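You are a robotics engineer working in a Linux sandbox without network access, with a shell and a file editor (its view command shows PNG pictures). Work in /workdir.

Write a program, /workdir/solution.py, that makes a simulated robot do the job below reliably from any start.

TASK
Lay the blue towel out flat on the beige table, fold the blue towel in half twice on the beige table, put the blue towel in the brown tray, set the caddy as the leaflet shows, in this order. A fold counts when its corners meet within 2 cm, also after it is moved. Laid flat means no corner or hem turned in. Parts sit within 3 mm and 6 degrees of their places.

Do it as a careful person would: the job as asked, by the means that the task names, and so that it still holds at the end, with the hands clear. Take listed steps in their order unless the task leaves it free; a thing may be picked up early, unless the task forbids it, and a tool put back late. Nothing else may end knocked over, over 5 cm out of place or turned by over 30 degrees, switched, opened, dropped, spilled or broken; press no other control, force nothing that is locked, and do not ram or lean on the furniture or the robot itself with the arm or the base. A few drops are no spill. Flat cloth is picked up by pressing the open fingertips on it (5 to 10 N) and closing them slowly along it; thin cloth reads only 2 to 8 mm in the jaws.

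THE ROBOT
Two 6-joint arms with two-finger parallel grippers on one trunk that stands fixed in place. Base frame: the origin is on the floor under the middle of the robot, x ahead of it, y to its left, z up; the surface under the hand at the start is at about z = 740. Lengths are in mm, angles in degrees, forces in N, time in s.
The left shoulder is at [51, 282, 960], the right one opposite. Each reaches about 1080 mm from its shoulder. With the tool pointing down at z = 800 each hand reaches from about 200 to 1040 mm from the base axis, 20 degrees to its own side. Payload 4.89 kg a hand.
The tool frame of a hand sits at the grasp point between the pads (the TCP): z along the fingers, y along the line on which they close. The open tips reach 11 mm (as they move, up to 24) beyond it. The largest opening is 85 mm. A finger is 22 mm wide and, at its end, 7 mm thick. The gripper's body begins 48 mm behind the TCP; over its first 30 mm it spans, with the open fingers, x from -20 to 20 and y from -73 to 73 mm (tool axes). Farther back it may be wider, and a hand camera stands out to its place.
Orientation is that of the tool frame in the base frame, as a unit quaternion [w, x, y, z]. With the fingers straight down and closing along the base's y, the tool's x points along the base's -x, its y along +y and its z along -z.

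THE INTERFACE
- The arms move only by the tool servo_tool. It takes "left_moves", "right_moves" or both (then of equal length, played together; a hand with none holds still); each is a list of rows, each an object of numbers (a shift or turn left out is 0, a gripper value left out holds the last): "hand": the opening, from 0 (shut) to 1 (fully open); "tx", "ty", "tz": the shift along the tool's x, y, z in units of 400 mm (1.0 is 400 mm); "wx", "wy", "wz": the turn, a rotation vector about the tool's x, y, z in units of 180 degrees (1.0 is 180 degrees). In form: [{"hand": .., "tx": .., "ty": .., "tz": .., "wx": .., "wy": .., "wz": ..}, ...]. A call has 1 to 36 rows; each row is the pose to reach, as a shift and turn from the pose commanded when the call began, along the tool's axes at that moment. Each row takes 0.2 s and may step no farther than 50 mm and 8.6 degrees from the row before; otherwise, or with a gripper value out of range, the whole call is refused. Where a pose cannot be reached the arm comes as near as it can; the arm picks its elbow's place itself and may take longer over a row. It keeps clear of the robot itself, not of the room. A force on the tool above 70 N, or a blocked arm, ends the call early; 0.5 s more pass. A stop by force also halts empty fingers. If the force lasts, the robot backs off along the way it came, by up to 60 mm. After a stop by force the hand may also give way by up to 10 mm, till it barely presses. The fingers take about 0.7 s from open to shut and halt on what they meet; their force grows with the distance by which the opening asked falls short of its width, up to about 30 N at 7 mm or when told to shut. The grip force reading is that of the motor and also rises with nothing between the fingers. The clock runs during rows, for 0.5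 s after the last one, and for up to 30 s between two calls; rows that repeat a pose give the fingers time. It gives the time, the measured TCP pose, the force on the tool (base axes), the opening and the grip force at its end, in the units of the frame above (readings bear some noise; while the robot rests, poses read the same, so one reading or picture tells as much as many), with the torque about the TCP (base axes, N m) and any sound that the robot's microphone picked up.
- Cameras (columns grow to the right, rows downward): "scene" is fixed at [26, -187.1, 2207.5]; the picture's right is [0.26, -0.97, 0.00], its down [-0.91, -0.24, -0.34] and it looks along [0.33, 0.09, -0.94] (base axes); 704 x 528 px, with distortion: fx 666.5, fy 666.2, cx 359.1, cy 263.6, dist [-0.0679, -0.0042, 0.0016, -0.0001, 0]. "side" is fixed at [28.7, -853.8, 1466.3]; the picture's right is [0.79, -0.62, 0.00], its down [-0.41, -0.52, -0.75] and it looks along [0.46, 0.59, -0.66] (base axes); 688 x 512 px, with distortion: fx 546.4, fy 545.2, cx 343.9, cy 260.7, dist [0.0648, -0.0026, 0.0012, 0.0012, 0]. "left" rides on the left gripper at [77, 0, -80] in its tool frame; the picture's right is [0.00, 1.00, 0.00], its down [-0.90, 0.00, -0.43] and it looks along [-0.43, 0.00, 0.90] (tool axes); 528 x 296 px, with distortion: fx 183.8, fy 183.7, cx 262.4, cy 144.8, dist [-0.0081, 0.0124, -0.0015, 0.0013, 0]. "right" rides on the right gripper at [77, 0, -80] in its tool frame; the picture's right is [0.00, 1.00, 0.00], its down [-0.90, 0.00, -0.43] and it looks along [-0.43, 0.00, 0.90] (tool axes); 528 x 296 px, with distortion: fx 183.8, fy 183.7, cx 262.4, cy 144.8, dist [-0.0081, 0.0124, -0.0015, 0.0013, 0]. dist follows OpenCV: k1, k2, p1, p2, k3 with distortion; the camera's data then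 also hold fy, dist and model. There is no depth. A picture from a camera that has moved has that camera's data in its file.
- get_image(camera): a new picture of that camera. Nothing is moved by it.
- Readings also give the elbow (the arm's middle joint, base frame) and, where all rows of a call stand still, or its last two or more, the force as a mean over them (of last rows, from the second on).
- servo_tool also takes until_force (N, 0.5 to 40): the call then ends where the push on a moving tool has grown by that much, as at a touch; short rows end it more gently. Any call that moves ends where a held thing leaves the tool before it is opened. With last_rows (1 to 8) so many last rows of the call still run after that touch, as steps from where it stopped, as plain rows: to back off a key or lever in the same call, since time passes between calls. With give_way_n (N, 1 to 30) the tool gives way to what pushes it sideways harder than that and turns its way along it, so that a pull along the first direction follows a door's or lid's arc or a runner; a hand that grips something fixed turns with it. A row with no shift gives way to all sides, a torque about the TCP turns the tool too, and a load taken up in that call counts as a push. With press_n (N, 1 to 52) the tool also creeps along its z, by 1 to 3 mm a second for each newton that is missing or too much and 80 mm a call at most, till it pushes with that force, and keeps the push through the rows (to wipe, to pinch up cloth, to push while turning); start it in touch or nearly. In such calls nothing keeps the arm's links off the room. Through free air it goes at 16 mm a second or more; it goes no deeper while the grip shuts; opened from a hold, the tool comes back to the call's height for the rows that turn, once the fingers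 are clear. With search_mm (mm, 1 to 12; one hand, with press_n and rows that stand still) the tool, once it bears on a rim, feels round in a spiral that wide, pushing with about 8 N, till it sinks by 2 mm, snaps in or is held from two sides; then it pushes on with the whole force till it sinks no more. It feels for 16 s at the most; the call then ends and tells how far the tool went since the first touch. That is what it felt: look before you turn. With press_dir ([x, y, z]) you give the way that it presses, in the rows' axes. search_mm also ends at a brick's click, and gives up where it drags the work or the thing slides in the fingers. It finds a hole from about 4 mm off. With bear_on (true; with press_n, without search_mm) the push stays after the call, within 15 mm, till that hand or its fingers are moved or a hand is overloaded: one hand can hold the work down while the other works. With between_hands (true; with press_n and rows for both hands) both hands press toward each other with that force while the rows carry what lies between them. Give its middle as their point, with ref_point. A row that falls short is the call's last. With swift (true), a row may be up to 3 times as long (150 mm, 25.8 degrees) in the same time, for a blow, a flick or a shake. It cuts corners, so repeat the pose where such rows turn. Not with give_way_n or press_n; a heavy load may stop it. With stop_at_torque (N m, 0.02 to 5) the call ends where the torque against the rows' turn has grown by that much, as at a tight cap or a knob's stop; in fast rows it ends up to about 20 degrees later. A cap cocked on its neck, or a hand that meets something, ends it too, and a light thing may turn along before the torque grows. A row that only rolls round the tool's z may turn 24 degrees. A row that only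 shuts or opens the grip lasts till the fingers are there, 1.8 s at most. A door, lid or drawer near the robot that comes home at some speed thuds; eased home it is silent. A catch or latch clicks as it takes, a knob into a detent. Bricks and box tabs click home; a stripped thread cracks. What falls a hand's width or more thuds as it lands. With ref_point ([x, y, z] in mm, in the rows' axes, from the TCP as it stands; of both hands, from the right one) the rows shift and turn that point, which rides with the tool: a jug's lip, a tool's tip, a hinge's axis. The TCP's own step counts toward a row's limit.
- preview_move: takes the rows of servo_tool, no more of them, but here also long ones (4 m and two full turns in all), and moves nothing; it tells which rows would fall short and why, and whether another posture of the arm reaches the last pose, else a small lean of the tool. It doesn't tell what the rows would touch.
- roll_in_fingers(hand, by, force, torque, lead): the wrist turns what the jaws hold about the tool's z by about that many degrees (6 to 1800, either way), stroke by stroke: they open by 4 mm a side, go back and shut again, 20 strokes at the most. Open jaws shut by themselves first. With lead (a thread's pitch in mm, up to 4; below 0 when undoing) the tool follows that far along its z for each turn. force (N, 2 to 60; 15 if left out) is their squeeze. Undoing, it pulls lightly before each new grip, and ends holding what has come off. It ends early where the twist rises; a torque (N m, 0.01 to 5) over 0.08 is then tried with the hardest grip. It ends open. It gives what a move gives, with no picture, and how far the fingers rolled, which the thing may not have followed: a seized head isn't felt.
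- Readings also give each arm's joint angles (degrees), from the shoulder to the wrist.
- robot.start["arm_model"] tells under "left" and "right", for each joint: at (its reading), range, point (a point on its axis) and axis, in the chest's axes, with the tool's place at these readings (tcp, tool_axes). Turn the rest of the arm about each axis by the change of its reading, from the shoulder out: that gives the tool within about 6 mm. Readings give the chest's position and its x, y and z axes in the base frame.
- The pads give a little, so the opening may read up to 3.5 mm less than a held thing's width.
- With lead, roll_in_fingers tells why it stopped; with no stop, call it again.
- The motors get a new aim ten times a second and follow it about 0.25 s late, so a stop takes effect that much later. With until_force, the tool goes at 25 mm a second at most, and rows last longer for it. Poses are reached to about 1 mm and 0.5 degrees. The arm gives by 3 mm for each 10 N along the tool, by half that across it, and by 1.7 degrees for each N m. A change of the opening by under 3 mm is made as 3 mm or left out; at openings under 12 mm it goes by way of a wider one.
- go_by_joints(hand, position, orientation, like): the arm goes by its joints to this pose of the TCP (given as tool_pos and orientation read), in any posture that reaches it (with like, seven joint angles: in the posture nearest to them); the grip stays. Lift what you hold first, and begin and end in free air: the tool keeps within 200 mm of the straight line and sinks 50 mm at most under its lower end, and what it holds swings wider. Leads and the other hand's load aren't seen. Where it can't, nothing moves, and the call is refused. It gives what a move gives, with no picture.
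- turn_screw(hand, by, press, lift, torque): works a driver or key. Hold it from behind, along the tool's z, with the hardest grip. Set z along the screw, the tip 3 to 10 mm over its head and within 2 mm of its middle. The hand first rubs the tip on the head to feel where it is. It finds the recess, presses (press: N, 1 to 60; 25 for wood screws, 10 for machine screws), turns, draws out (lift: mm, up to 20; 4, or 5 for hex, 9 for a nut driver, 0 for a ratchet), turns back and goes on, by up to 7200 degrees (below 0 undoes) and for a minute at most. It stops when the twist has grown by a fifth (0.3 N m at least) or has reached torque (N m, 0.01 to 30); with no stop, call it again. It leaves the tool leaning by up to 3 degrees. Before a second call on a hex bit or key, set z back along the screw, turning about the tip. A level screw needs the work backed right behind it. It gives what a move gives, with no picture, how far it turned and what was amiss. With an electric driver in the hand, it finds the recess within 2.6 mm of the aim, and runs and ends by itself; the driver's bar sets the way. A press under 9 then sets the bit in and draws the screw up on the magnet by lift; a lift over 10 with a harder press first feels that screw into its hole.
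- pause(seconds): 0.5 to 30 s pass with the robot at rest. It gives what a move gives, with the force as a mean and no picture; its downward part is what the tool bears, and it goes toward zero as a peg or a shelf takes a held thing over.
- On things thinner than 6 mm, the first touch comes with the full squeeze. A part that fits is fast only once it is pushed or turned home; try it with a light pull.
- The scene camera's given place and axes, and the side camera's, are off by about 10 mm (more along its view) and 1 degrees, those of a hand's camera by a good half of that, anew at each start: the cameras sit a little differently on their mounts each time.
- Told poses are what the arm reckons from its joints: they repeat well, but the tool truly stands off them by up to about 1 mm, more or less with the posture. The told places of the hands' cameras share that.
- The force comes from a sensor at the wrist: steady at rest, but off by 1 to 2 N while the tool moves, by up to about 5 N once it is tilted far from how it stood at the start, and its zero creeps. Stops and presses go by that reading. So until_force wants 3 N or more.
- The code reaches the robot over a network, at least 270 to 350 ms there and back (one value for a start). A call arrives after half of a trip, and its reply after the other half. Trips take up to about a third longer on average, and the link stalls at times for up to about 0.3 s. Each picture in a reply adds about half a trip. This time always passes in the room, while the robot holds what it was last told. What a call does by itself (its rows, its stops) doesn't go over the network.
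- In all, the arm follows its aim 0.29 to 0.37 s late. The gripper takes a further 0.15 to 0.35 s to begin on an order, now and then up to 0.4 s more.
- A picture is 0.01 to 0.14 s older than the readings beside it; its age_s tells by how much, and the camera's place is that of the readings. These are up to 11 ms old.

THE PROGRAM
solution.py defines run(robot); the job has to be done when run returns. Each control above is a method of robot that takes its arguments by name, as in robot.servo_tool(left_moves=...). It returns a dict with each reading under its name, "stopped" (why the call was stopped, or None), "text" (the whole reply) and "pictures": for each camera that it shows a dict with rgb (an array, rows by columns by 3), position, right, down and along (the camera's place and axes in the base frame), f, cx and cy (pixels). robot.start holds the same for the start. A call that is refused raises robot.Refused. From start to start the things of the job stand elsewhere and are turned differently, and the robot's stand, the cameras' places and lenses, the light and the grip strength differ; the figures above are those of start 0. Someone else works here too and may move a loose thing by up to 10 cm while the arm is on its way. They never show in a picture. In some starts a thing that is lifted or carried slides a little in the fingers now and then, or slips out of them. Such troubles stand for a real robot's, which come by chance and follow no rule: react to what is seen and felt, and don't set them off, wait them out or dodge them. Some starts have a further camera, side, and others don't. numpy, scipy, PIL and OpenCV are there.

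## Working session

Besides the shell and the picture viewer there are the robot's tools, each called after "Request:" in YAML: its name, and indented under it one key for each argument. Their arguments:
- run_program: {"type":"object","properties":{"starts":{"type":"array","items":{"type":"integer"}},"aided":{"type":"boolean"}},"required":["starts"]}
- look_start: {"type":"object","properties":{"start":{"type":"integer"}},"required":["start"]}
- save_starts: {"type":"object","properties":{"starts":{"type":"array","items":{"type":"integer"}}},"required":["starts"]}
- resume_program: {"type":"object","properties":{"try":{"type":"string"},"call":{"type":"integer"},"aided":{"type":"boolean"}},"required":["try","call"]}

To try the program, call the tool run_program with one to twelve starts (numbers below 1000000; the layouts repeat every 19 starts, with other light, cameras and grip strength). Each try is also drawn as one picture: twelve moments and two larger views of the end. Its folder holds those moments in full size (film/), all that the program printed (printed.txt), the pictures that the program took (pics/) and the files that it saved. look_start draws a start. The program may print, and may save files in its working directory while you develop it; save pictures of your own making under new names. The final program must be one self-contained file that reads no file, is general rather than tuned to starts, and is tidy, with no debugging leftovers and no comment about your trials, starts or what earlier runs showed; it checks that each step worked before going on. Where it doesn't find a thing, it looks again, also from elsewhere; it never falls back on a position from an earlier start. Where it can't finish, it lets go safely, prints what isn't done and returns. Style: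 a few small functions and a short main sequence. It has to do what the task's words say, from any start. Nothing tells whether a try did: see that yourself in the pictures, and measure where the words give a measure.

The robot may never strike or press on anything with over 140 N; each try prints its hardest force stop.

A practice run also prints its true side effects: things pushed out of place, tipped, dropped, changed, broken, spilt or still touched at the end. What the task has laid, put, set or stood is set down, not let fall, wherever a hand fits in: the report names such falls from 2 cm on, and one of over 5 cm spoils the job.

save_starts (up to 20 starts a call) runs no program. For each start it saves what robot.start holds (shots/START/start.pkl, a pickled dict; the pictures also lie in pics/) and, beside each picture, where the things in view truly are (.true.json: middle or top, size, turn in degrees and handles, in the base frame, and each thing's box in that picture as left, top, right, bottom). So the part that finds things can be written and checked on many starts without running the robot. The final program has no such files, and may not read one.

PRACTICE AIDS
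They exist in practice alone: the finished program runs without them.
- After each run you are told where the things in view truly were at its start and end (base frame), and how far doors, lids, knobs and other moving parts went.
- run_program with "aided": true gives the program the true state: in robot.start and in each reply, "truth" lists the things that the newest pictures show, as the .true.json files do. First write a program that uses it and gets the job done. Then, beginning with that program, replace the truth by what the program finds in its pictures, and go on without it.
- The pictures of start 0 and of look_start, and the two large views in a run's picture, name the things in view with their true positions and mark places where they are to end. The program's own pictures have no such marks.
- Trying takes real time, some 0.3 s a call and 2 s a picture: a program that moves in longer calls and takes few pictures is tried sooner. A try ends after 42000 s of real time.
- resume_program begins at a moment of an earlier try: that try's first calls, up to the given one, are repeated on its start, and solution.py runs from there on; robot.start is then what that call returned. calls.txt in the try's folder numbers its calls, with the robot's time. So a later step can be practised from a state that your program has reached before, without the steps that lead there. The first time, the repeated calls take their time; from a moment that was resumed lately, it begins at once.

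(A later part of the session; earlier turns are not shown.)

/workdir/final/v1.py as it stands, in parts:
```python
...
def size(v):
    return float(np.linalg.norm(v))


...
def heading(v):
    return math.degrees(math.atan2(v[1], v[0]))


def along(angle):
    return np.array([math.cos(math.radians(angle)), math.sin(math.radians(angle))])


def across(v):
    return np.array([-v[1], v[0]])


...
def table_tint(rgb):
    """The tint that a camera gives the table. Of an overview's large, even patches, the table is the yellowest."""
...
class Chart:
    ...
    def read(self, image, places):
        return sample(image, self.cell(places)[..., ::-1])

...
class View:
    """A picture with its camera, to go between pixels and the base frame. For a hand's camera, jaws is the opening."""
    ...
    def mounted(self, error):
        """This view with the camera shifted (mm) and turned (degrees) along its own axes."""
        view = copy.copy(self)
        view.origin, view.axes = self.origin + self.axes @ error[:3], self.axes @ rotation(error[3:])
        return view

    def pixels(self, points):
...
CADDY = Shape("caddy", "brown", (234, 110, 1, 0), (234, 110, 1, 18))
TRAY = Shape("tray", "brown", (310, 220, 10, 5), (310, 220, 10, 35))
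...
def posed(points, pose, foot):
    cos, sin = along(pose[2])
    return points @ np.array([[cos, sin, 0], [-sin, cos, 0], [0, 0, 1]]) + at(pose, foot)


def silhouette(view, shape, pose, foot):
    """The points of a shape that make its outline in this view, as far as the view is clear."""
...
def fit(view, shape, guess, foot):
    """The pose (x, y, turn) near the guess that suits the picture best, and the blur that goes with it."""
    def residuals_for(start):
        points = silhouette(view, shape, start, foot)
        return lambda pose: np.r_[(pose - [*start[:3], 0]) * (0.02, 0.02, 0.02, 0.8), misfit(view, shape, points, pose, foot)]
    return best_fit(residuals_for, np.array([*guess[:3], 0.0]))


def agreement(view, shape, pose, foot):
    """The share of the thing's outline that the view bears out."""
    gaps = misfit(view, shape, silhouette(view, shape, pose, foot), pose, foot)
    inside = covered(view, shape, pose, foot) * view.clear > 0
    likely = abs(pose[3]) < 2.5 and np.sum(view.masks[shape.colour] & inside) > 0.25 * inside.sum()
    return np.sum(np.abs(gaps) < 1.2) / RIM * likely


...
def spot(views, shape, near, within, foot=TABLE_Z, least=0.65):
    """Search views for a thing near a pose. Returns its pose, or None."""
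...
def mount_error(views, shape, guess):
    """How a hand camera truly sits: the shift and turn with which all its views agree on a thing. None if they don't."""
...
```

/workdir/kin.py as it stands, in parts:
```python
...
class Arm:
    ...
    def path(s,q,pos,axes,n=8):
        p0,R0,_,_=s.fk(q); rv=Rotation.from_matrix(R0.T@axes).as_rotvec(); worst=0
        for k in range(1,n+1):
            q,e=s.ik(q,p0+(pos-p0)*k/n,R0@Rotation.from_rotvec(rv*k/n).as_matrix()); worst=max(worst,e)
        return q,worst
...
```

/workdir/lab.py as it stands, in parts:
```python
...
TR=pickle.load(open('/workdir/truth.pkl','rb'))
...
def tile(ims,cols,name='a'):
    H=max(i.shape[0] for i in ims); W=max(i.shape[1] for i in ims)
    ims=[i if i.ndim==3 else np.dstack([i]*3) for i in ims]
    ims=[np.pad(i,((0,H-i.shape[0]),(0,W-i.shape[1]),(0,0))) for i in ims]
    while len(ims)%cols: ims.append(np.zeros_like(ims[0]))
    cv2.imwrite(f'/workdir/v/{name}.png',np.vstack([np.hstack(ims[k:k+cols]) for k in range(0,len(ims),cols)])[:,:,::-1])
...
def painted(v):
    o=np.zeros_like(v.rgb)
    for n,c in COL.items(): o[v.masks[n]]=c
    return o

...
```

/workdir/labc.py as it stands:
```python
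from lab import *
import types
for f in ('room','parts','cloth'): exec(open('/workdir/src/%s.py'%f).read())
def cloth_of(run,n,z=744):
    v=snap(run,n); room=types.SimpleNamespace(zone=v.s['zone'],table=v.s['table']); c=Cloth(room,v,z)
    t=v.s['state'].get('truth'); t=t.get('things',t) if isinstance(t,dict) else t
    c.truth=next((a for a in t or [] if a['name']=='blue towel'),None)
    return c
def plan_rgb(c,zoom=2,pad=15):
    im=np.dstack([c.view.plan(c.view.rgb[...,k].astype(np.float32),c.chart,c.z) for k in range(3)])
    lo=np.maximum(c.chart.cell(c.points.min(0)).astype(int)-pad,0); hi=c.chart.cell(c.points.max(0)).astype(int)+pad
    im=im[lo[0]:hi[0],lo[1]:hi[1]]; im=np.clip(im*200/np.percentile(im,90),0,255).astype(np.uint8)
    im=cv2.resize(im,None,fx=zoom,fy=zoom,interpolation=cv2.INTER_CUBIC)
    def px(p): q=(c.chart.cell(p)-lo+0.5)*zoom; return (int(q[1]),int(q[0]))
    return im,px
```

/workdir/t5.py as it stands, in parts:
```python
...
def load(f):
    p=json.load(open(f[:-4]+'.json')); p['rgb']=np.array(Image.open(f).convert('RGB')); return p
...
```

Request:
run_program:
  starts: [114,115,116,117,118,119,120,121,122,123,124,125]
  aided: false

```text
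start 114: the program ran to its end; ended at 794 s after 383 calls; force stops 0; side effects: none; picture: runs/034_start114/film.png
truly, at the start (base frame, mm): blue towel middle [503.0, -109.0, 762.0], its own corners [[437.0, -120.0, 743.0], [548.0, -200.0, 743.0], [568.0, 41.0, 744.0], [404.0, -145.0, 783.0]], 31% lying open; beige table top [628.0, -150.0, 740.0], turned -90.0 degrees; brown tray top [468.0, -530.0, 745.0], turned -90.0 degrees; tooth mug middle [431.0, -7.0, 784.0], turned 96.0 degrees; bud jar middle [414.0, 354.0, 775.0], turned 113.0 degrees; jar lid middle [450.0, 200.0, 754.0], turned -87.0 degrees; guest soap dish middle [356.0, 152.0, 751.0], turned 64.0 degrees; pink guest soap middle [462.0, 82.0, 752.0], turned 23.0 degrees; leaflet middle [817.0, 160.0, 873.0], turned -77.0 degrees; basin caddy middle [588.0, 215.0, 749.0], turned -90.0 degrees; towel tray middle [468.0, -530.0, 757.0], turned -90.0 degrees
truly, at the end (base frame, mm): blue towel middle [490.0, -543.0, 757.0], its own corners [[594.0, -602.0, 753.0], [591.0, -600.0, 748.0], [586.0, -595.0, 768.0], [600.0, -596.0, 756.0]], 25% lying open; beige table top [628.0, -150.0, 740.0], turned -90.0 degrees; brown tray top [468.0, -530.0, 745.0], turned -90.0 degrees; tooth mug middle [585.0, 287.0, 792.0], turned 91.0 degrees; bud jar middle [583.0, 209.0, 783.0], turned 111.0 degrees; jar lid middle [584.0, 209.0, 825.0], turned -89.0 degrees; guest soap dish middle [580.0, 132.0, 759.0], turned 89.0 degrees; pink guest soap middle [579.0, 132.0, 772.0], turned 88.0 degrees; towel tray middle [468.0, -530.0, 757.0], turned -90.0 degrees; basin caddy middle [583.0, 209.0, 749.0], turned -92.0 degrees
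The job is done.

start 115: the program ran to its end; ended at 1652 s after 708 calls; force stops 0; side effects: none; picture: runs/034_start115/film.png
truly, at the start (base frame, mm): blue towel middle [851.0, -32.0, 761.0], its own corners [[789.0, -24.0, 743.0], [881.0, -112.0, 743.0], [951.0, 96.0, 743.0], [730.0, -13.0, 760.0]], 27% lying open; beige table top [928.0, -50.0, 740.0], turned -90.0 degrees; brown tray top [768.0, -430.0, 745.0], turned -90.0 degrees; tooth mug middle [769.0, 162.0, 784.0], turned -75.0 degrees; bud jar middle [770.0, 352.0, 775.0], turned -1.0 degrees; jar lid middle [672.0, 353.0, 754.0], turned 171.0 degrees; guest soap dish middle [666.0, 241.0, 751.0], turned 75.0 degrees; pink guest soap middle [779.0, 494.0, 752.0], turned -74.0 degrees; towel tray middle [768.0, -430.0, 757.0], turned -90.0 degrees
truly, at the end (base frame, mm): blue towel middle [779.0, -442.0, 758.0], its own corners [[885.0, -493.0, 767.0], [893.0, -493.0, 757.0], [897.0, -487.0, 756.0], [897.0, -485.0, 748.0]], 26% lying open; beige table top [928.0, -50.0, 740.0], turned -90.0 degrees; brown tray top [768.0, -430.0, 745.0], turned -90.0 degrees; tooth mug middle [899.0, 382.0, 792.0], turned -77.0 degrees; bud jar middle [892.0, 304.0, 783.0], turned -2.0 degrees; jar lid middle [893.0, 305.0, 825.0], turned 165.0 degrees; guest soap dish middle [884.0, 228.0, 759.0], turned 84.0 degrees; pink guest soap middle [885.0, 226.0, 772.0], turned -96.0 degrees
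Beginning again with the towel, as the corners of the second fold don't meet.
Beginning again with the towel, as the corners of the first fold don't meet.
The job is done.

start 116: the program ran to its end; ended at 808 s after 392 calls; force stops 0; side effects: none; picture: runs/034_start116/film.png
truly, at the start (base frame, mm): blue towel middle [470.0, -170.0, 760.0], its own corners [[411.0, -188.0, 743.0], [537.0, -235.0, 744.0], [552.0, -14.0, 744.0], [353.0, -191.0, 755.0]], 30% lying open; beige table top [628.0, -200.0, 740.0], turned -90.0 degrees; brown tray top [468.0, -580.0, 745.0], turned -90.0 degrees; tooth mug middle [517.0, 373.0, 784.0], turned -138.0 degrees; bud jar middle [463.0, 97.0, 775.0], turned 116.0 degrees; jar lid middle [332.0, 220.0, 754.0], turned 31.0 degrees; guest soap dish middle [326.0, 21.0, 751.0], turned -2.0 degrees; pink guest soap middle [435.0, 204.0, 752.0], turned -176.0 degrees; basin caddy middle [588.0, 165.0, 749.0], turned -90.0 degrees; towel tray middle [468.0, -580.0, 757.0], turned -90.0 degrees; leaflet middle [832.0, -107.0, 873.0], turned -89.0 degrees
truly, at the end (base frame, mm): blue towel middle [464.0, -583.0, 761.0], its own corners [[563.0, -627.0, 760.0], [573.0, -642.0, 762.0], [577.0, -634.0, 748.0], [511.0, -643.0, 748.0]], 23% lying open; beige table top [628.0, -200.0, 740.0], turned -90.0 degrees; brown tray top [468.0, -580.0, 745.0], turned -90.0 degrees; tooth mug middle [593.0, 236.0, 792.0], turned -142.0 degrees; bud jar middle [585.0, 158.0, 783.0], turned 116.0 degrees; jar lid middle [585.0, 159.0, 825.0], turned 26.0 degrees; guest soap dish middle [578.0, 82.0, 759.0], turned 85.0 degrees; pink guest soap middle [579.0, 81.0, 772.0], turned -95.0 degrees; towel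 tray middle [468.0, -580.0, 757.0], turned -90.0 degrees; basin caddy middle [585.0, 159.0, 749.0], turned -95.0 degrees
The job is done.

start 117: the program ran to its end; ended at 820 s after 386 calls; force stops 0; side effects: none; picture: runs/034_start117/film.png
truly, at the start (base frame, mm): blue towel middle [665.0, -229.0, 761.0], its own corners [[612.0, -257.0, 743.0], [730.0, -254.0, 743.0], [680.0, -64.0, 744.0], [566.0, -289.0, 768.0]], 28% lying open; beige table top [778.0, -200.0, 740.0], turned -90.0 degrees; brown tray top [618.0, -580.0, 745.0], turned -90.0 degrees; tooth mug middle [625.0, 18.0, 784.0], turned -13.0 degrees; bud jar middle [624.0, 215.0, 775.0], turned 88.0 degrees; jar lid middle [434.0, 284.0, 754.0], turned 33.0 degrees; guest soap dish middle [522.0, 97.0, 751.0], turned 150.0 degrees; pink guest soap middle [563.0, 371.0, 752.0], turned 179.0 degrees; basin caddy middle [738.0, 165.0, 749.0], turned -90.0 degrees; towel tray middle [618.0, -580.0, 757.0], turned -90.0 degrees
truly, at the end (base frame, mm): blue towel middle [631.0, -583.0, 758.0], its own corners [[729.0, -639.0, 772.0], [736.0, -644.0, 762.0], [736.0, -640.0, 757.0], [745.0, -635.0, 748.0]], 26% lying open; beige table top [778.0, -200.0, 740.0], turned -90.0 degrees; brown tray top [618.0, -580.0, 745.0], turned -90.0 degrees; tooth mug middle [742.0, 236.0, 792.0], turned -22.0 degrees; bud jar middle [738.0, 158.0, 783.0], turned 85.0 degrees; jar lid middle [739.0, 159.0, 825.0], turned 30.0 degrees; guest soap dish middle [734.0, 82.0, 759.0], turned 87.0 degrees; pink guest soap middle [735.0, 81.0, 772.0], turned -94.0 degrees; towel tray middle [618.0, -580.0, 757.0], turned -90.0 degrees
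The job is done.

start 118: the program ran to its end; ended at 1755 s after 737 calls; force stops 0; side effects: none; picture: runs/034_start118/film.png
truly, at the start (base frame, mm): blue towel middle [581.0, 264.0, 761.0], its own corners [[536.0, 234.0, 743.0], [657.0, 224.0, 743.0], [618.0, 438.0, 744.0], [477.0, 231.0, 759.0]], 30% lying open; beige table top [678.0, 300.0, 740.0], turned -90.0 degrees; brown tray top [518.0, -80.0, 745.0], turned -90.0 degrees; tooth mug middle [533.0, 773.0, 784.0], turned 172.0 degrees; bud jar middle [510.0, 664.0, 775.0], turned -164.0 degrees; jar lid middle [407.0, 509.0, 754.0], turned -88.0 degrees; guest soap dish middle [388.0, 605.0, 751.0], turned -89.0 degrees; pink guest soap middle [431.0, 784.0, 752.0], turned 49.0 degrees; towel tray middle [518.0, -80.0, 757.0], turned -90.0 degrees
truly, at the end (base frame, mm): blue towel middle [505.0, -76.0, 757.0], its own corners [[606.0, -12.0, 765.0], [613.0, -9.0, 758.0], [609.0, -13.0, 753.0], [607.0, -15.0, 748.0]], 25% lying open; beige table top [678.0, 300.0, 740.0], turned -90.0 degrees; brown tray top [518.0, -80.0, 745.0], turned -90.0 degrees; tooth mug middle [639.0, 741.0, 792.0], turned 172.0 degrees; bud jar middle [639.0, 663.0, 783.0], turned -163.0 degrees; jar lid middle [639.0, 663.0, 825.0], turned -89.0 degrees; guest soap dish middle [639.0, 586.0, 759.0], turned -90.0 degrees; pink guest soap middle [639.0, 587.0, 772.0], turned 91.0 degrees; towel tray middle [518.0, -80.0, 757.0], turned -90.0 degrees; basin caddy middle [638.0, 664.0, 749.0], turned -90.0 degrees
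Beginning again with the towel, as the towel doesn't lie neatly in the tray.
The job is done.

start 119: the program ran to its end; ended at 1089 s after 514 calls; force stops 0; side effects: none; picture: runs/034_start119/film.png
truly, at the start (base frame, mm): blue towel middle [747.0, -122.0, 761.0], its own corners [[688.0, -149.0, 743.0], [821.0, -169.0, 743.0], [768.0, 47.0, 744.0], [667.0, -187.0, 762.0]], 30% lying open; beige table top [878.0, -100.0, 740.0], turned -90.0 degrees; brown tray top [718.0, -480.0, 745.0], turned -90.0 degrees; tooth mug middle [646.0, 451.0, 784.0], turned -36.0 degrees; bud jar middle [802.0, 433.0, 775.0], turned -83.0 degrees; jar lid middle [621.0, 244.0, 754.0], turned 17.0 degrees; guest soap dish middle [680.0, 83.0, 751.0], turned 149.0 degrees; pink guest soap middle [732.0, 226.0, 752.0], turned -6.0 degrees; towel tray middle [718.0, -480.0, 757.0], turned -90.0 degrees
truly, at the end (base frame, mm): blue towel middle [734.0, -486.0, 757.0], its own corners [[834.0, -547.0, 767.0], [843.0, -550.0, 761.0], [842.0, -546.0, 756.0], [841.0, -544.0, 748.0]], 25% lying open; beige table top [878.0, -100.0, 740.0], turned -90.0 degrees; brown tray top [718.0, -480.0, 745.0], turned -90.0 degrees; tooth mug middle [847.0, 338.0, 792.0], turned -43.0 degrees; bud jar middle [842.0, 260.0, 783.0], turned -83.0 degrees; jar lid middle [842.0, 259.0, 825.0], turned 12.0 degrees; guest soap dish middle [594.0, 351.0, 751.0], turned 144.0 degrees; pink guest soap middle [751.0, 305.0, 752.0], turned -1.0 degrees; towel tray middle [718.0, -480.0, 757.0], turned -90.0 degrees
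Beginning again with the towel, as the corners of the second fold don't meet.
Stopped, as the soap dish could not be set in its place. Not done: setting the caddy.

start 120: the program ran to its end; ended at 710 s after 345 calls; force stops 0; side effects: none; picture: runs/034_start120/film.png
truly, at the start (base frame, mm): blue towel middle [738.0, -102.0, 764.0], its own corners [[683.0, -113.0, 743.0], [782.0, -194.0, 743.0], [785.0, 32.0, 743.0], [636.0, -149.0, 766.0]], 26% lying open; beige table top [878.0, -100.0, 740.0], turned -90.0 degrees; brown tray top [718.0, -480.0, 745.0], turned -90.0 degrees; tooth mug middle [622.0, 208.0, 784.0], turned 124.0 degrees; bud jar middle [729.0, 250.0, 775.0], turned -102.0 degrees; jar lid middle [721.0, 450.0, 754.0], turned -85.0 degrees; guest soap dish middle [743.0, 75.0, 751.0], turned -38.0 degrees; pink guest soap middle [643.0, 303.0, 752.0], turned 180.0 degrees; basin caddy middle [838.0, 265.0, 749.0], turned -90.0 degrees; towel tray middle [718.0, -480.0, 757.0], turned -90.0 degrees
truly, at the end (base frame, mm): blue towel middle [714.0, -487.0, 758.0], its own corners [[809.0, -546.0, 767.0], [820.0, -545.0, 763.0], [820.0, -544.0, 756.0], [815.0, -546.0, 748.0]], 25% lying open; beige table top [878.0, -100.0, 740.0], turned -90.0 degrees; brown tray top [718.0, -480.0, 745.0], turned -90.0 degrees; tooth mug middle [851.0, 328.0, 792.0], turned 123.0 degrees; bud jar middle [845.0, 250.0, 783.0], turned -110.0 degrees; jar lid middle [846.0, 250.0, 825.0], turned -86.0 degrees; guest soap dish middle [839.0, 173.0, 759.0], turned -95.0 degrees; pink guest soap middle [840.0, 172.0, 772.0], turned -95.0 degrees; towel tray middle [718.0, -480.0, 757.0], turned -90.0 degrees
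The job is done.

start 121: the program ran to its end; ended at 2843 s after 1224 calls; force stops 0; side effects: none; picture: runs/034_start121/film.png
truly, at the start (base frame, mm): blue towel middle [754.0, -72.0, 762.0], its own corners [[685.0, -58.0, 743.0], [785.0, -153.0, 744.0], [846.0, 44.0, 743.0], [643.0, -48.0, 761.0]], 27% lying open; beige table top [828.0, -50.0, 740.0], turned -90.0 degrees; brown tray top [668.0, -430.0, 745.0], turned -90.0 degrees; tooth mug middle [680.0, 301.0, 784.0], turned -88.0 degrees; bud jar middle [676.0, 424.0, 775.0], turned 100.0 degrees; jar lid middle [574.0, 450.0, 754.0], turned -107.0 degrees; guest soap dish middle [558.0, 64.0, 751.0], turned -135.0 degrees; pink guest soap middle [681.0, 197.0, 752.0], turned 24.0 degrees; towel tray middle [668.0, -430.0, 757.0], turned -90.0 degrees; basin caddy middle [788.0, 315.0, 749.0], turned -90.0 degrees
truly, at the end (base frame, mm): blue towel middle [679.0, -440.0, 757.0], its own corners [[784.0, -496.0, 766.0], [792.0, -496.0, 760.0], [789.0, -502.0, 755.0], [787.0, -492.0, 749.0]], 26% lying open; beige table top [828.0, -50.0, 740.0], turned -90.0 degrees; brown tray top [668.0, -430.0, 745.0], turned -90.0 degrees; tooth mug middle [795.0, 386.0, 792.0], turned -94.0 degrees; bud jar middle [787.0, 308.0, 783.0], turned 100.0 degrees; jar lid middle [788.0, 308.0, 825.0], turned -112.0 degrees; guest soap dish middle [781.0, 232.0, 759.0], turned -95.0 degrees; pink guest soap middle [782.0, 231.0, 772.0], turned 85.0 degrees; towel tray middle [668.0, -430.0, 757.0], turned -90.0 degrees
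Beginning again with the towel, as the folded towel is askew.
Beginning again with the towel, as the towel slipped out of the fingers.
Beginning again with the towel, as the folded towel is askew.
Beginning again with the towel, as the towel is not in view.
Beginning again with the towel, as the corners of the second fold don't meet.
The job is done.

start 122: the program ran to its end; ended at 854 s after 402 calls; force stops 0; side effects: none; picture: runs/034_start122/film.png
truly, at the start (base frame, mm): blue towel middle [515.0, -273.0, 764.0], its own corners [[449.0, -251.0, 743.0], [538.0, -364.0, 748.0], [625.0, -196.0, 743.0], [407.0, -203.0, 743.0]], 24% lying open; beige table top [578.0, -300.0, 740.0], turned -90.0 degrees; brown tray top [418.0, -680.0, 745.0], turned -90.0 degrees; tooth mug middle [427.0, 100.0, 784.0], turned -172.0 degrees; bud jar middle [343.0, 38.0, 775.0], turned -153.0 degrees; jar lid middle [306.0, 189.0, 754.0], turned 161.0 degrees; guest soap dish middle [472.0, 269.0, 751.0], turned -172.0 degrees; pink guest soap middle [395.0, -56.0, 752.0], turned 84.0 degrees; basin caddy middle [538.0, 65.0, 749.0], turned -90.0 degrees; leaflet middle [724.0, -150.0, 873.0], turned -86.0 degrees; towel tray middle [418.0, -680.0, 757.0], turned -90.0 degrees
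truly, at the end (base frame, mm): blue towel middle [403.0, -686.0, 759.0], its own corners [[509.0, -755.0, 748.0], [509.0, -748.0, 757.0], [506.0, -752.0, 762.0], [496.0, -752.0, 771.0]], 25% lying open; beige table top [578.0, -300.0, 740.0], turned -90.0 degrees; brown tray top [418.0, -680.0, 745.0], turned -90.0 degrees; tooth mug middle [544.0, 142.0, 792.0], turned -176.0 degrees; bud jar middle [540.0, 65.0, 783.0], turned -156.0 degrees; jar lid middle [541.0, 64.0, 825.0], turned 160.0 degrees; guest soap dish middle [472.0, 267.0, 751.0], turned -170.0 degrees; pink guest soap middle [330.0, 69.0, 752.0], turned 60.0 degrees; towel tray middle [418.0, -680.0, 757.0], turned -90.0 degrees; basin caddy middle [540.0, 65.0, 749.0], turned -93.0 degrees; pack of kitchen rolls middle [625.0, -1212.0, 1060.0], turned -89.0 degrees
Stopped, as the soap dish could not be set in its place. Not done: setting the caddy.

start 123: the program ran to its end; ended at 944 s after 455 calls; force stops 0; side effects: none; picture: runs/034_start123/film.png
truly, at the start (base frame, mm): blue towel middle [510.0, -305.0, 762.0], its own corners [[442.0, -283.0, 743.0], [532.0, -392.0, 746.0], [642.0, -239.0, 743.0], [411.0, -215.0, 743.0]], 26% lying open; beige table top [578.0, -300.0, 740.0], turned -90.0 degrees; brown tray top [418.0, -680.0, 745.0], turned -90.0 degrees; tooth mug middle [510.0, -119.0, 784.0], turned 99.0 degrees; bud jar middle [407.0, 92.0, 775.0], turned 150.0 degrees; jar lid middle [289.0, 187.0, 754.0], turned -178.0 degrees; guest soap dish middle [388.0, -111.0, 751.0], turned -42.0 degrees; pink guest soap middle [258.0, 92.0, 752.0], turned 137.0 degrees; basin caddy middle [538.0, 65.0, 749.0], turned -90.0 degrees; towel tray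 middle [418.0, -680.0, 757.0], turned -90.0 degrees; leaflet middle [749.0, -231.0, 873.0], turned -89.0 degrees
truly, at the end (base frame, mm): blue towel middle [408.0, -687.0, 760.0], its own corners [[492.0, -748.0, 760.0], [497.0, -741.0, 762.0], [491.0, -755.0, 748.0], [501.0, -744.0, 751.0]], 23% lying open; beige table top [578.0, -300.0, 740.0], turned -90.0 degrees; brown tray top [418.0, -680.0, 745.0], turned -90.0 degrees; tooth mug middle [543.0, 139.0, 792.0], turned 99.0 degrees; bud jar middle [540.0, 61.0, 783.0], turned 148.0 degrees; jar lid middle [540.0, 61.0, 825.0], turned 180.0 degrees; guest soap dish middle [538.0, -15.0, 759.0], turned -92.0 degrees; pink guest soap middle [537.0, -14.0, 772.0], turned -92.0 degrees; towel tray middle [418.0, -680.0, 757.0], turned -90.0 degrees; basin caddy middle [540.0, 62.0, 749.0], turned -93.0 degrees; pack of kitchen rolls middle [625.0, -1212.0, 1060.0], turned -89.0 degrees
Beginning again with the towel, as the corners of the second fold don't meet.
Beginning again with the towel, as the towel is not in view.
The job is done.

start 124: the program ran to its end; ended at 1468 s after 667 calls; force stops 0; side effects: none; picture: runs/034_start124/film.png
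truly, at the start (base frame, mm): blue towel middle [538.0, -129.0, 763.0], its own corners [[468.0, -106.0, 743.0], [558.0, -212.0, 743.0], [669.0, -64.0, 743.0], [437.0, -49.0, 751.0]], 25% lying open; beige table top [678.0, -100.0, 740.0], turned -90.0 degrees; brown tray top [518.0, -480.0, 745.0], turned -90.0 degrees; tooth mug middle [534.0, 100.0, 784.0], turned 86.0 degrees; bud jar middle [352.0, 281.0, 775.0], turned 167.0 degrees; jar lid middle [527.0, 320.0, 754.0], turned -74.0 degrees; guest soap dish middle [511.0, 427.0, 751.0], turned -64.0 degrees; pink guest soap middle [411.0, 189.0, 752.0], turned -180.0 degrees; basin caddy middle [638.0, 265.0, 749.0], turned -90.0 degrees
truly, at the end (base frame, mm): blue towel middle [517.0, -493.0, 758.0], its own corners [[626.0, -539.0, 753.0], [622.0, -539.0, 748.0], [619.0, -538.0, 767.0], [630.0, -537.0, 759.0]], 25% lying open; beige table top [678.0, -100.0, 740.0], turned -90.0 degrees; brown tray top [518.0, -480.0, 745.0], turned -90.0 degrees; tooth mug middle [639.0, 342.0, 792.0], turned 86.0 degrees; bud jar middle [639.0, 264.0, 783.0], turned 160.0 degrees; jar lid middle [639.0, 265.0, 825.0], turned -74.0 degrees; guest soap dish middle [639.0, 187.0, 759.0], turned -90.0 degrees; pink guest soap middle [639.0, 187.0, 772.0], turned -90.0 degrees; towel tray middle [518.0, -480.0, 757.0], turned -90.0 degrees; basin caddy middle [638.0, 265.0, 749.0], turned -90.0 degrees
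Beginning again with the towel, as the folded towel is askew.
Beginning again with the towel, as the corners of the second fold don't meet.
Beginning again with the towel, as the towel is not in view.
The job is done.

start 125: the program ran to its end; ended at 2288 s after 1012 calls; force stops 0; side effects: none; picture: runs/034_start125/film.png
truly, at the start (base frame, mm): blue towel middle [556.0, -44.0, 765.0], its own corners [[485.0, -49.0, 743.0], [601.0, -134.0, 743.0], [621.0, 85.0, 744.0], [434.0, -46.0, 756.0]], 25% lying open; beige table top [728.0, -50.0, 740.0], turned -90.0 degrees; brown tray top [568.0, -430.0, 745.0], turned -90.0 degrees; tooth mug middle [533.0, 99.0, 784.0], turned -64.0 degrees; bud jar middle [418.0, 99.0, 775.0], turned 18.0 degrees; jar lid middle [539.0, 318.0, 754.0], turned -129.0 degrees; guest soap dish middle [489.0, 486.0, 751.0], turned 122.0 degrees; pink guest soap middle [629.0, 160.0, 752.0], turned -88.0 degrees; basin caddy middle [688.0, 315.0, 749.0], turned -90.0 degrees; towel tray middle [568.0, -430.0, 757.0], turned -90.0 degrees
truly, at the end (base frame, mm): blue towel middle [560.0, -438.0, 762.0], its own corners [[653.0, -484.0, 748.0], [656.0, -481.0, 758.0], [648.0, -490.0, 759.0], [652.0, -483.0, 763.0]], 23% lying open; beige table top [728.0, -50.0, 740.0], turned -90.0 degrees; brown tray top [568.0, -430.0, 745.0], turned -90.0 degrees; tooth mug middle [689.0, 391.0, 792.0], turned -18.0 degrees; bud jar middle [689.0, 314.0, 783.0], turned 19.0 degrees; jar lid middle [689.0, 314.0, 825.0], turned -124.0 degrees; guest soap dish middle [688.0, 237.0, 759.0], turned 91.0 degrees; pink guest soap middle [690.0, 235.0, 772.0], turned -90.0 degrees; towel tray middle [568.0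, -430.0, 757.0], turned -90.0 degrees; basin caddy middle [688.0, 314.0, 749.0], turned -90.0 degrees
Beginning again with the towel, as the towel doesn't lie neatly in the tray.
Beginning again with the towel, as the corners of the second fold don't meet.
The job is done.
```

```bash
cd /workdir; ls runs | tail -20; ls runs/034_start119 runs/034_start119/pics | head -30; cat runs/034_start119/pics/$(ls runs/034_start119/pics | grep json | sed -n 20p); tail -150 runs/034_start119/calls.txt | awk '{printf "%s:%s%s ",$1,$2,substr($4,1,1)}'
```

```text
030_start108
030_start109
030_start110
030_start111
030_start112
030_start113
030_start96
030_start99
034_start114
034_start115
034_start116
034_start117
034_start118
034_start119
034_start120
034_start121
034_start122
034_start123
034_start124
034_start125
runs/034_start119:
calls.txt
film
film.png
pics
printed.txt
solution.py

runs/034_start119/pics:
000_left.json
000_left.png
000_right.json
000_right.png
000_scene.json
000_scene.png
000_side.json
000_side.png
001_scene.json
001_scene.png
005_right.json
005_right.png
006_right.json
006_right.png
008_right.json
008_right.png
011_right.json
011_right.png
013_right.json
013_right.png
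016_right.json
{"position": [587.1, 117.8, 1177.8], "right": [0.5013, 0.8653, 0.0043], "down": [0.7786, -0.4531, 0.434], "along": [0.3775, -0.2142, -0.9009], "f": 183.8, "cx": 262.4, "cy": 144.8, "fy": 183.7, "dist": [-0.0081, 0.0124, -0.0015, 0.0013, 0], "model": "radial", "age_s": 0.109}365:768.8s 366:772.2s 367:774.0s 368:775.7s 369:779.5s 370:779.8g 371:781.9s 372:782.2g 373:786.5s 374:786.8g 375:788.7s 376:789.0g 377:792.1s 378:793.7s 379:795.5s 380:802.1s 381:802.4g 382:803.8s 383:806.9s 384:824.8s 385:827.5s 386:829.2s 387:833.0s 388:833.3g 389:834.9s 390:835.2g 391:839.6s 392:840.0g 393:842.5s 394:842.8g 395:844.9s 396:846.5s 397:848.4s 398:855.2s 399:855.5g 400:856.9s 401:860.1s 402:862.3s 403:863.8s 404:867.4s 405:867.8g 406:869.4s 407:869.7g 408:873.3s 409:873.6g 410:876.1s 411:876.5g 412:878.3s 413:880.1s 414:882.0s 415:884.5s 416:886.7s 417:888.0s 418:891.0s 419:891.3g 420:893.2s 421:893.5g 422:897.2s 423:897.5g 424:900.0s 425:900.3g 426:902.9s 427:903.2g 428:905.0s 429:906.6s 430:908.5s 431:915.0s 432:915.3g 433:922.0s 434:923.2s 435:925.0s 436:927.0s 437:928.5s 438:931.7s 439:932.0g 440:934.0s 441:934.4g 442:937.9s 443:938.2g 444:940.0s 445:940.3g 446:942.2s 447:944.0s 448:945.9s 449:952.3s 450:952.7g 451:959.4s 452:960.6s 453:962.4s 454:964.2s 455:965.8s 456:969.0s 457:969.3g 458:971.3s 459:971.6g 460:975.1s 461:975.4g 462:977.9s 463:978.2g 464:980.1s 465:981.7s 466:983.5s 467:990.0s 468:990.3g 469:997.1s 470:998.3s 471:1000.1s 472:1002.1s 473:1003.7s 474:1006.9s 475:1007.2g 476:1009.1s 477:1009.4g 478:1012.8s 479:1013.2g 480:1015.1s 481:1015.4g 482:1017.3s 483:1018.9s 484:1020.8s 485:1027.4s 486:1027.7g 487:1034.4s 488:1035.6s 489:1037.5s 490:1039.5s 491:1041.1s 492:1044.2s 493:1044.5g 494:1046.5s 495:1046.8g 496:1050.3s 497:1050.6g 498:1053.3s 499:1053.6g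 500:1055.5s 501:1057.2s 502:1059.1s 503:1065.5s 504:1065.8g 505:1072.5s 506:1073.7s 507:1075.6s 508:1077.4s 509:1079.0s 510:1082.2s 511:1082.5g 512:1084.6s 513:1084.9g 514:1088.7s 
```

```bash
cd /workdir; cat > rp.py <<'E'
from labc import *
import os,types
for f in ('towel','fold'): exec(open('/workdir/src/%s.py'%f).read())
def names(run): return [os.path.basename(f)[:-4] for f in sorted(glob.glob(f'/workdir/runs/{run}/pics/*.png'),key=lambda f:int(os.path.basename(f).split('_')[0])) if not os.path.basename(f).startswith('000')]
def pic(run,name):
    if not isinstance(name,str): name=next(n for n in names(run) if int(n.split('_')[0])==name)
    p=json.load(open(f'/workdir/runs/{run}/pics/{name}.json')); p['rgb']=cv2.imread(f'/workdir/runs/{run}/pics/{name}.png')[...,::-1].copy(); p['cam']=name.split('_')[1]; return p
def tcp(p):
    X=np.array(p['right']); Z=np.array(p['along'])*0.902-np.array(p['down'])*0.431; x=-np.array(p['along'])*0.431-np.array(p['down'])*0.902
    return np.array(p['position'])-77*x+80*Z, heading(-x)
def setup(run):
    f=f'/workdir/runs/{run}/setup.pkl'
    if os.path.exists(f): return pickle.load(open(f,'rb'))
    k=int(run.split('start')[1])%19; o={}
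    for hand,sh,tag in (('right',TRAY,'tray'),('left',CADDY,'caddy')):
        ns=[n for n in names(run) if n.endswith(hand)][:6]; b=table_tint(pic(run,ns[0])['rgb'])
        vs=[View(pic(run,n),b,85) for n in ns]; tc=np.array(TR[k]['towel tray']['centre'][:2])+(160,380)
        g=np.array([*(tc+(-160,-380)),0.]) if sh is TRAY else np.array([*(tc+(-40,365)),90.])
        o[hand]=(b,mount_error(vs[1:],sh,spot(vs[:1],sh,g,100,least=0)))
    o['table']=np.array([tc-(355,645),tc+(355,645)]); pickle.dump(o,open(f,'wb')); return o
def view(run,name,jaws=85):
    p=pic(run,name); b,m=setup(run)[p['cam']]; v=View(p,b,jaws).mounted(m); v.tcp,v.yaw=tcp(p); return v
def calls(run): return [(int(w[0]),float(w[1]),w[3]) for w in (l.split() for l in open(f'/workdir/runs/{run}/calls.txt')) if w[0].isdigit()]
E
python3 - <<'E'
from rp import *
for k in range(114,126):
    run='034_start%d'%k; C=calls(run); s=setup(run)
    print(k,s['left'][1],'long calls',[(c[0],round(c[1]-b[1])) for b,c in zip(C,C[1:]) if c[1]-b[1]>10 and c[0]>len(C)-230])
for run in ('034_start119','034_start122'):
    print(run)
    for n in names(run)[-48:]:
        t,y=tcp(pic(run,n)); print(n[:3],t.round(1),round(y,1),end=' | ')
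E
```

```text
114 [-6.74 -3.4   3.28 -0.52  0.2   0.16] long calls [(278, 18)]
115 [-2.96  0.55  0.59  0.16  0.01  0.08] long calls [(619, 18), (637, 18)]
116 [-5.61  5.87 -2.46 -0.66  0.32  0.33] long calls [(250, 18)]
117 [-0.51  3.97 -7.98 -0.02 -0.44 -0.23] long calls [(263, 18)]
118 [-8.84  0.22 17.96  0.29 -0.42 -0.36] long calls []
119 [-1.98 -1.88 -4.99 -0.41  0.4  -0.43] long calls [(384, 18)]
120 [ 1.63  5.96 12.52  0.05  0.34  0.29] long calls [(241, 18)]
121 [-5.55  2.81 -0.25 -0.05  0.67 -0.42] long calls [(1072, 18)]
122 [ 4.41  1.12  1.3  -0.15  0.34  0.  ] long calls [(257, 18)]
123 [ 0.27 -2.21  4.31 -0.01  0.25  0.12] long calls [(368, 18)]
124 [-0.35 -1.82 -7.99 -0.2   0.08  0.17] long calls []
125 [ -0.2    4.04 -11.53  -0.17   0.08  -0.16] long calls []
034_start119
399 [ 724.9 -477.8  989.2] 0.3 | 401 [ 846.8 -485.9  834.4] 87.2 | 404 [838.7 264.3 939.2] 0.0 | 406 [645.7 449.7 907.5] 89.9 | 408 [645.  452.4 859.2] 89.9 | 414 [837.3 341.8 854.4] 90.4 | 420 [839.1 264.3 939.5] 0.1 | 422 [837.5 340.3 939. ] -0.4 | 424 [798.6 431.6 889.2] 90.1 | 426 [800.5 433.8 841.4] 90.1 | 431 [837.1 262.8 841. ] 90.6 | 439 [838.4 263.6 939.8] -0.4 | 441 [841.6 259.5 938.7] 0.1 | 443 [679.1 318.7 848. ] 90.2 | 445 [678.  318.6 800.6] 90.2 | 450 [840.8 258.4 887.3] 86.1 | 456 [842.1 259.6 939.5] 0.3 | 459 [842.2 259.7 939.4] -0.1 | 461 [594.9 365.7 840.7] 60.1 | 463 [618.  351.5 793.4] 60.2 | 471 [843.  260.5 938.4] 0.1 | 473 [837.  183.5 939.9] 0.1 | 475 [594.4 317.6 843. ] 60.3 | 477 [593.4 347.9 841.2] 60.3 | 479 [615.8 332.  792.7] 54.0 | 484 [834.5 155.6 824.8] -3.8 | 492 [842.6 258.9 938.9] -0.2 | 494 [837.1 183.2 939.7] -0.2 | 496 [593.  346.3 841.8] 54.3 | 498 [616.1 332.4 793. ] 54.4 | 503 [834.4 156.2 824.8] -3.8 | 511 [841.7 258.4 939.4] -0.3 | 513 [837.6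 183.1 939.6] -0.2 | 515 [593.2 347.8 840.6] 54.3 | 517 [616.1 333.7 793.2] 54.3 | 522 [834.1 155.7 824. ] -3.8 | 529 [842.2 260.6 939.1] 0.2 | 531 [836.9 183.  940. ] 0.2 | 533 [595.7 349.9 841.4] 53.7 | 536 [616.2 334.2 793.5] 54.2 | 541 [836.1 157.1 825.2] -3.7 | 548 [842.3 259.7 938.8] 0.2 | 550 [837.5 183.1 939.7] -0.2 | 552 [594.8 348.9 840.7] 54.4 | 554 [616.4 335.  793.1] 54.4 | 559 [834.2 153.7 825. ] -4.0 | 567 [842.2 259.4 940.7] -0.1 | 569 [836.8 183.4 939.6] -0.0 | 034_start122
283 [ 403.  -686.2 1069.5] -0.2 | 285 [ 507.5 -690.   833.3] 86.3 | 288 [538.3  65.9 938.7] -0.0 | 290 [428.   99.3 907.2] 90.1 | 292 [427.2 101.3 859.6] 90.1 | 298 [538.5 142.9 854.2] 90.1 | 306 [539.1  65.8 939.1] 0.1 | 308 [544.1 143.2 939.1] -0.4 | 310 [364.3 269.4 888.6] 90.1 | 312 [364.1 270.7 842. ] 90.1 | 318 [539.9  66.  842.4] 87.6 | 324 [541.7  65.7 939.5] -0.0 | 326 [540.7  65.6 938.8] 0.0 | 328 [306.7 189.9 848. ] 89.8 | 330 [305.  190.7 800. ] 89.8 | 336 [541.4  66.6 885.3] 87.7 | 342 [541.2  65.8 939.1] 0.2 | 344 [541.2  64.7 939.1] 0.2 | 346 [472.9 271.2 842.4] -82.3 | 348 [445.5 265.3 793.2] -81.2 | 357 [540.7  65.3 938.4] -0.2 | 359 [538.7 -11.3 939.8] 0.3 | 361 [461.3 219.5 841.1] -81.4 | 363 [471.7 267.2 841.9] -81.4 | 365 [445.4 263.3 792.6] -80.9 | 373 [540.7  65.3 938.8] 0.0 | 375 [537.5 -11.  939.3] 0.0 | 377 [455.5 230.3 841. ] -80.5 | 380 [471.1 267.3 841.7] -80.5 | 382 [444.9 262.2 793.1] -80.0 | 387 [536.2 -37.8 824.9] -2.5 | 394 [541.2  65.8 938.8] 0.0 | 396 [537.6 -11.3 939.3] 0.0 | 399 [471.8 266.9 840. ] -80.0 | 401 [445.5 261.5 793.4] -79.9 | 406 [534.9 -38.  823.4] -2.4 | 413 [540.6  64.8 938.1] -0.0 | 415 [538.1 -11.2 939.6] -0.0 | 418 [473.  267.2 841.4] -79.7 | 420 [444.9 262.1 793.3] -79.3 | 425 [538.7 -38.2 823. ] -2.1 | 432 [540.9  66.2 940.2] -0.1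 | 434 [538.7 -11.7 938.4] -0.1 | 436 [471.  266.9 840.7] -78.9 | 438 [445.7 262.3 793.3] -79.4 | 444 [536.3 -38.9 824.3] -2.7 | 451 [542.1  65.8 939.1] 0.1 | 453 [537.3 -11.1 939.2] 0.1 | 
```

View /workdir/runs/034_start120/film.png

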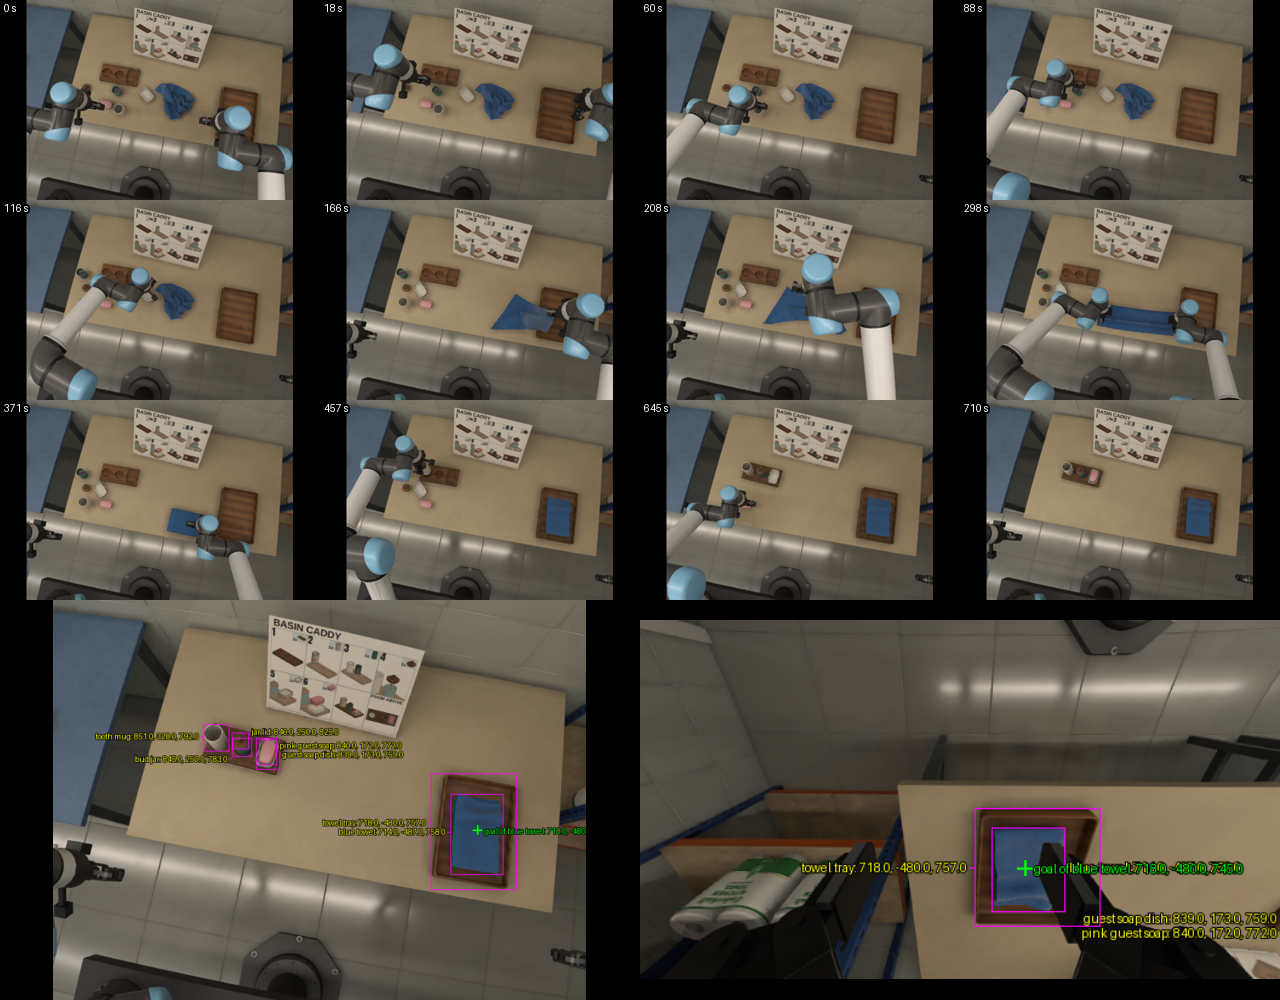

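```bash
cd /workdir; cat > an1.py <<'E'
from rp import *
for k in range(114,126):
    run='034_start%d'%k; ns=names(run); tc=setup(run)['table'].mean(0); cad=np.array([*(tc+(-40,365)),90.]); o=[]
    last=max(i for i,n in enumerate(ns) if n.endswith('right')) if k!=118 else len(ns)-30
    for n in ns[last+1:]:
        if not n.endswith('left'): continue
        t,y=tcp(pic(run,n))
        if abs(t[2]-940)<3 and size(t[:2]-cad[:2])<20 and abs(y)<2:
            v=view(run,n); p=spot([v],CADDY,cad,160); cad=p if p is not None else cad
        elif t[2]<895 and size((t[:2]-cad[:2])*(2,0.5))<62 and (abs(y-cad[2])<2 or abs(y+90-cad[2])<2):
            nm='dish' if abs(y)<20 else {854:'mug',842:'jar',886:'lid'}.get(min((854,842,886,827),key=lambda z:abs(z-t[2])),'soap')
            v=view(run,n,{'mug':56,'jar':48,'lid':15,'dish':4,'soap':73}[nm]); f=fit(v,CADDY,cad,740)
            o.append('%s %s %.2f sh%.1f t%.1f'%(n[:4].strip('_'),nm,agreement(v,CADDY,f,740),(f[:2]-cad[:2])@across(along(cad[2])),f[2]-cad[2]))
    print(k,' | '.join(o))
E
python3 an1.py
```

```text
114 319 mug 0.40 sh0.5 t-0.3 | 338 jar 0.37 sh0.5 t-0.2 | 356 lid 0.65 sh0.3 t-0.0 | 374 dish 0.40 sh-0.6 t-0.2 | 392 soap 0.49 sh0.4 t-0.0 | 411 soap 0.49 sh0.2 t-0.1
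115 676 mug 0.35 sh0.6 t0.1 | 695 jar 0.36 sh0.7 t-0.1 | 714 lid 0.68 sh-0.1 t-0.0 | 732 dish 0.41 sh0.3 t-0.1 | 749 soap 0.47 sh1.0 t-0.0
116 270 mug 0.29 sh-0.5 t-0.1 | 289 jar 0.39 sh-0.6 t-0.1 | 308 lid 0.49 sh-0.3 t-0.1 | 326 dish 0.00 sh3.5 t-0.1 | 346 dish 0.00 sh10.2 t0.1 | 365 dish 0.00 sh3.7 t-0.1 | 384 dish 0.00 sh3.6 t0.1 | 403 dish 0.00 sh7.2 t-0.1 | 420 soap 0.50 sh-0.3 t-0.1
117 281 mug 0.36 sh-0.2 t-0.2 | 302 mug 0.32 sh-0.1 t-0.1 | 322 jar 0.39 sh0.1 t-0.1 | 340 lid 0.67 sh0.2 t-0.1 | 357 dish 0.00 sh4.6 t-0.0 | 376 dish 0.00 sh4.9 t-0.1 | 395 dish 0.46 sh1.1 t0.0 | 413 soap 0.50 sh0.4 t-0.3
118 710 mug 0.38 sh-0.3 t-0.1 | 727 jar 0.32 sh0.4 t-0.2 | 745 lid 0.44 sh0.2 t-0.0 | 762 dish 0.37 sh-1.7 t-0.1 | 779 soap 0.43 sh-0.1 t-0.2
119 414 mug 0.27 sh0.6 t0.1 | 431 jar 0.42 sh0.5 t-0.2 | 450 lid 0.66 sh0.5 t-0.1 | 484 dish 0.00 sh5.0 t-0.2 | 503 dish 0.00 sh4.7 t-0.1 | 522 dish 0.00 sh4.7 t-0.2 | 541 dish 0.00 sh5.0 t-0.1 | 559 dish 0.00 sh4.8 t-0.1
120 261 mug 0.25 sh0.7 t-0.3 | 280 jar 0.34 sh0.5 t-0.2 | 300 lid 0.46 sh0.3 t-0.1 | 318 dish 0.41 sh-0.9 t-0.1 | 336 soap 0.40 sh0.6 t-0.1 | 372 soap 0.40 sh0.9 t-0.1
121 1123 mug 0.31 sh1.0 t-0.2 | 1140 jar 0.37 sh0.6 t-0.0 | 1159 lid 0.69 sh0.2 t-0.1 | 1176 dish 0.00 sh4.5 t0.0 | 1227 dish 0.00 sh7.6 t-0.1 | 1245 dish 0.43 sh-0.6 t0.1 | 1276 soap 0.45 sh0.5 t-0.1
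122 298 mug 0.40 sh0.6 t-0.3 | 318 jar 0.37 sh0.4 t-0.1 | 336 lid 0.67 sh0.3 t-0.1 | 387 dish 0.00 sh4.6 t-0.2 | 406 dish 0.00 sh3.5 t0.1 | 425 dish 0.00 sh7.3 t-0.0 | 444 dish 0.00 sh4.5 t-0.2
123 414 mug 0.32 sh0.3 t-0.4 | 433 jar 0.36 sh0.0 t-0.1 | 451 lid 0.65 sh-0.9 t-0.2 | 469 dish 0.41 sh-0.5 t-0.1 | 486 soap 0.42 sh-0.3 t-0.2
124 638 mug 0.34 sh0.9 t-0.0 | 655 jar 0.58 sh0.2 t0.1 | 673 lid 0.67 sh0.4 t0.2 | 690 dish 0.45 sh0.1 t-0.2 | 708 soap 0.50 sh0.6 t-0.1
125 991 mug 0.32 sh-0.5 t0.0 | 1009 jar 0.40 sh0.1 t-0.0 | 1026 lid 0.68 sh-0.3 t-0.2 | 1043 dish 0.49 sh0.7 t0.0 | 1060 soap 0.48 sh0.6 t-0.0
```

```bash
cd /workdir; python3 - <<'E'
from rp import *
ims=[]
for run,n,m,j in (('034_start119',484,471,4),('034_start122',387,373,4),('034_start120',261,251,56),('034_start124',690,679,4)):
    ns=[int(x.split('_')[0]) for x in names(run)]
    m=max(x for x in ns if x<n and abs(tcp(pic(run,x))[0][2]-940)<3 and size((tcp(pic(run,x))[0][:2]-setup(run)['table'].mean(0)-(-40,365)))<20)
    cad=spot([view(run,m)],CADDY,np.array([*(setup(run)['table'].mean(0)+(-40,365)),90.]),100)
    v=view(run,n,j); f=fit(v,CADDY,cad,740); print(cad,f)
    a=v.rgb.copy(); b=painted(v)
    for pose,c in ((cad,(0,255,0)),(f,(255,0,0))):
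        for p in v.pixels(posed(silhouette(v,CADDY,pose,740),pose,740)): cv2.circle(b,tuple(p.round().astype(int)),1,c,-1)
    ims+=[a,b]
tile(ims,2)
E
```

```text
[842.66 260.14  86.07] [837.4  256.22  85.89   5.79]
[541.2   65.56  87.71] [536.46  61.54  87.5    5.43]
[839.66 265.55  90.28] [839.2  210.62  90.     0.19]
[639.34 264.46  90.29] [639.26 264.34  90.11   0.36]
```

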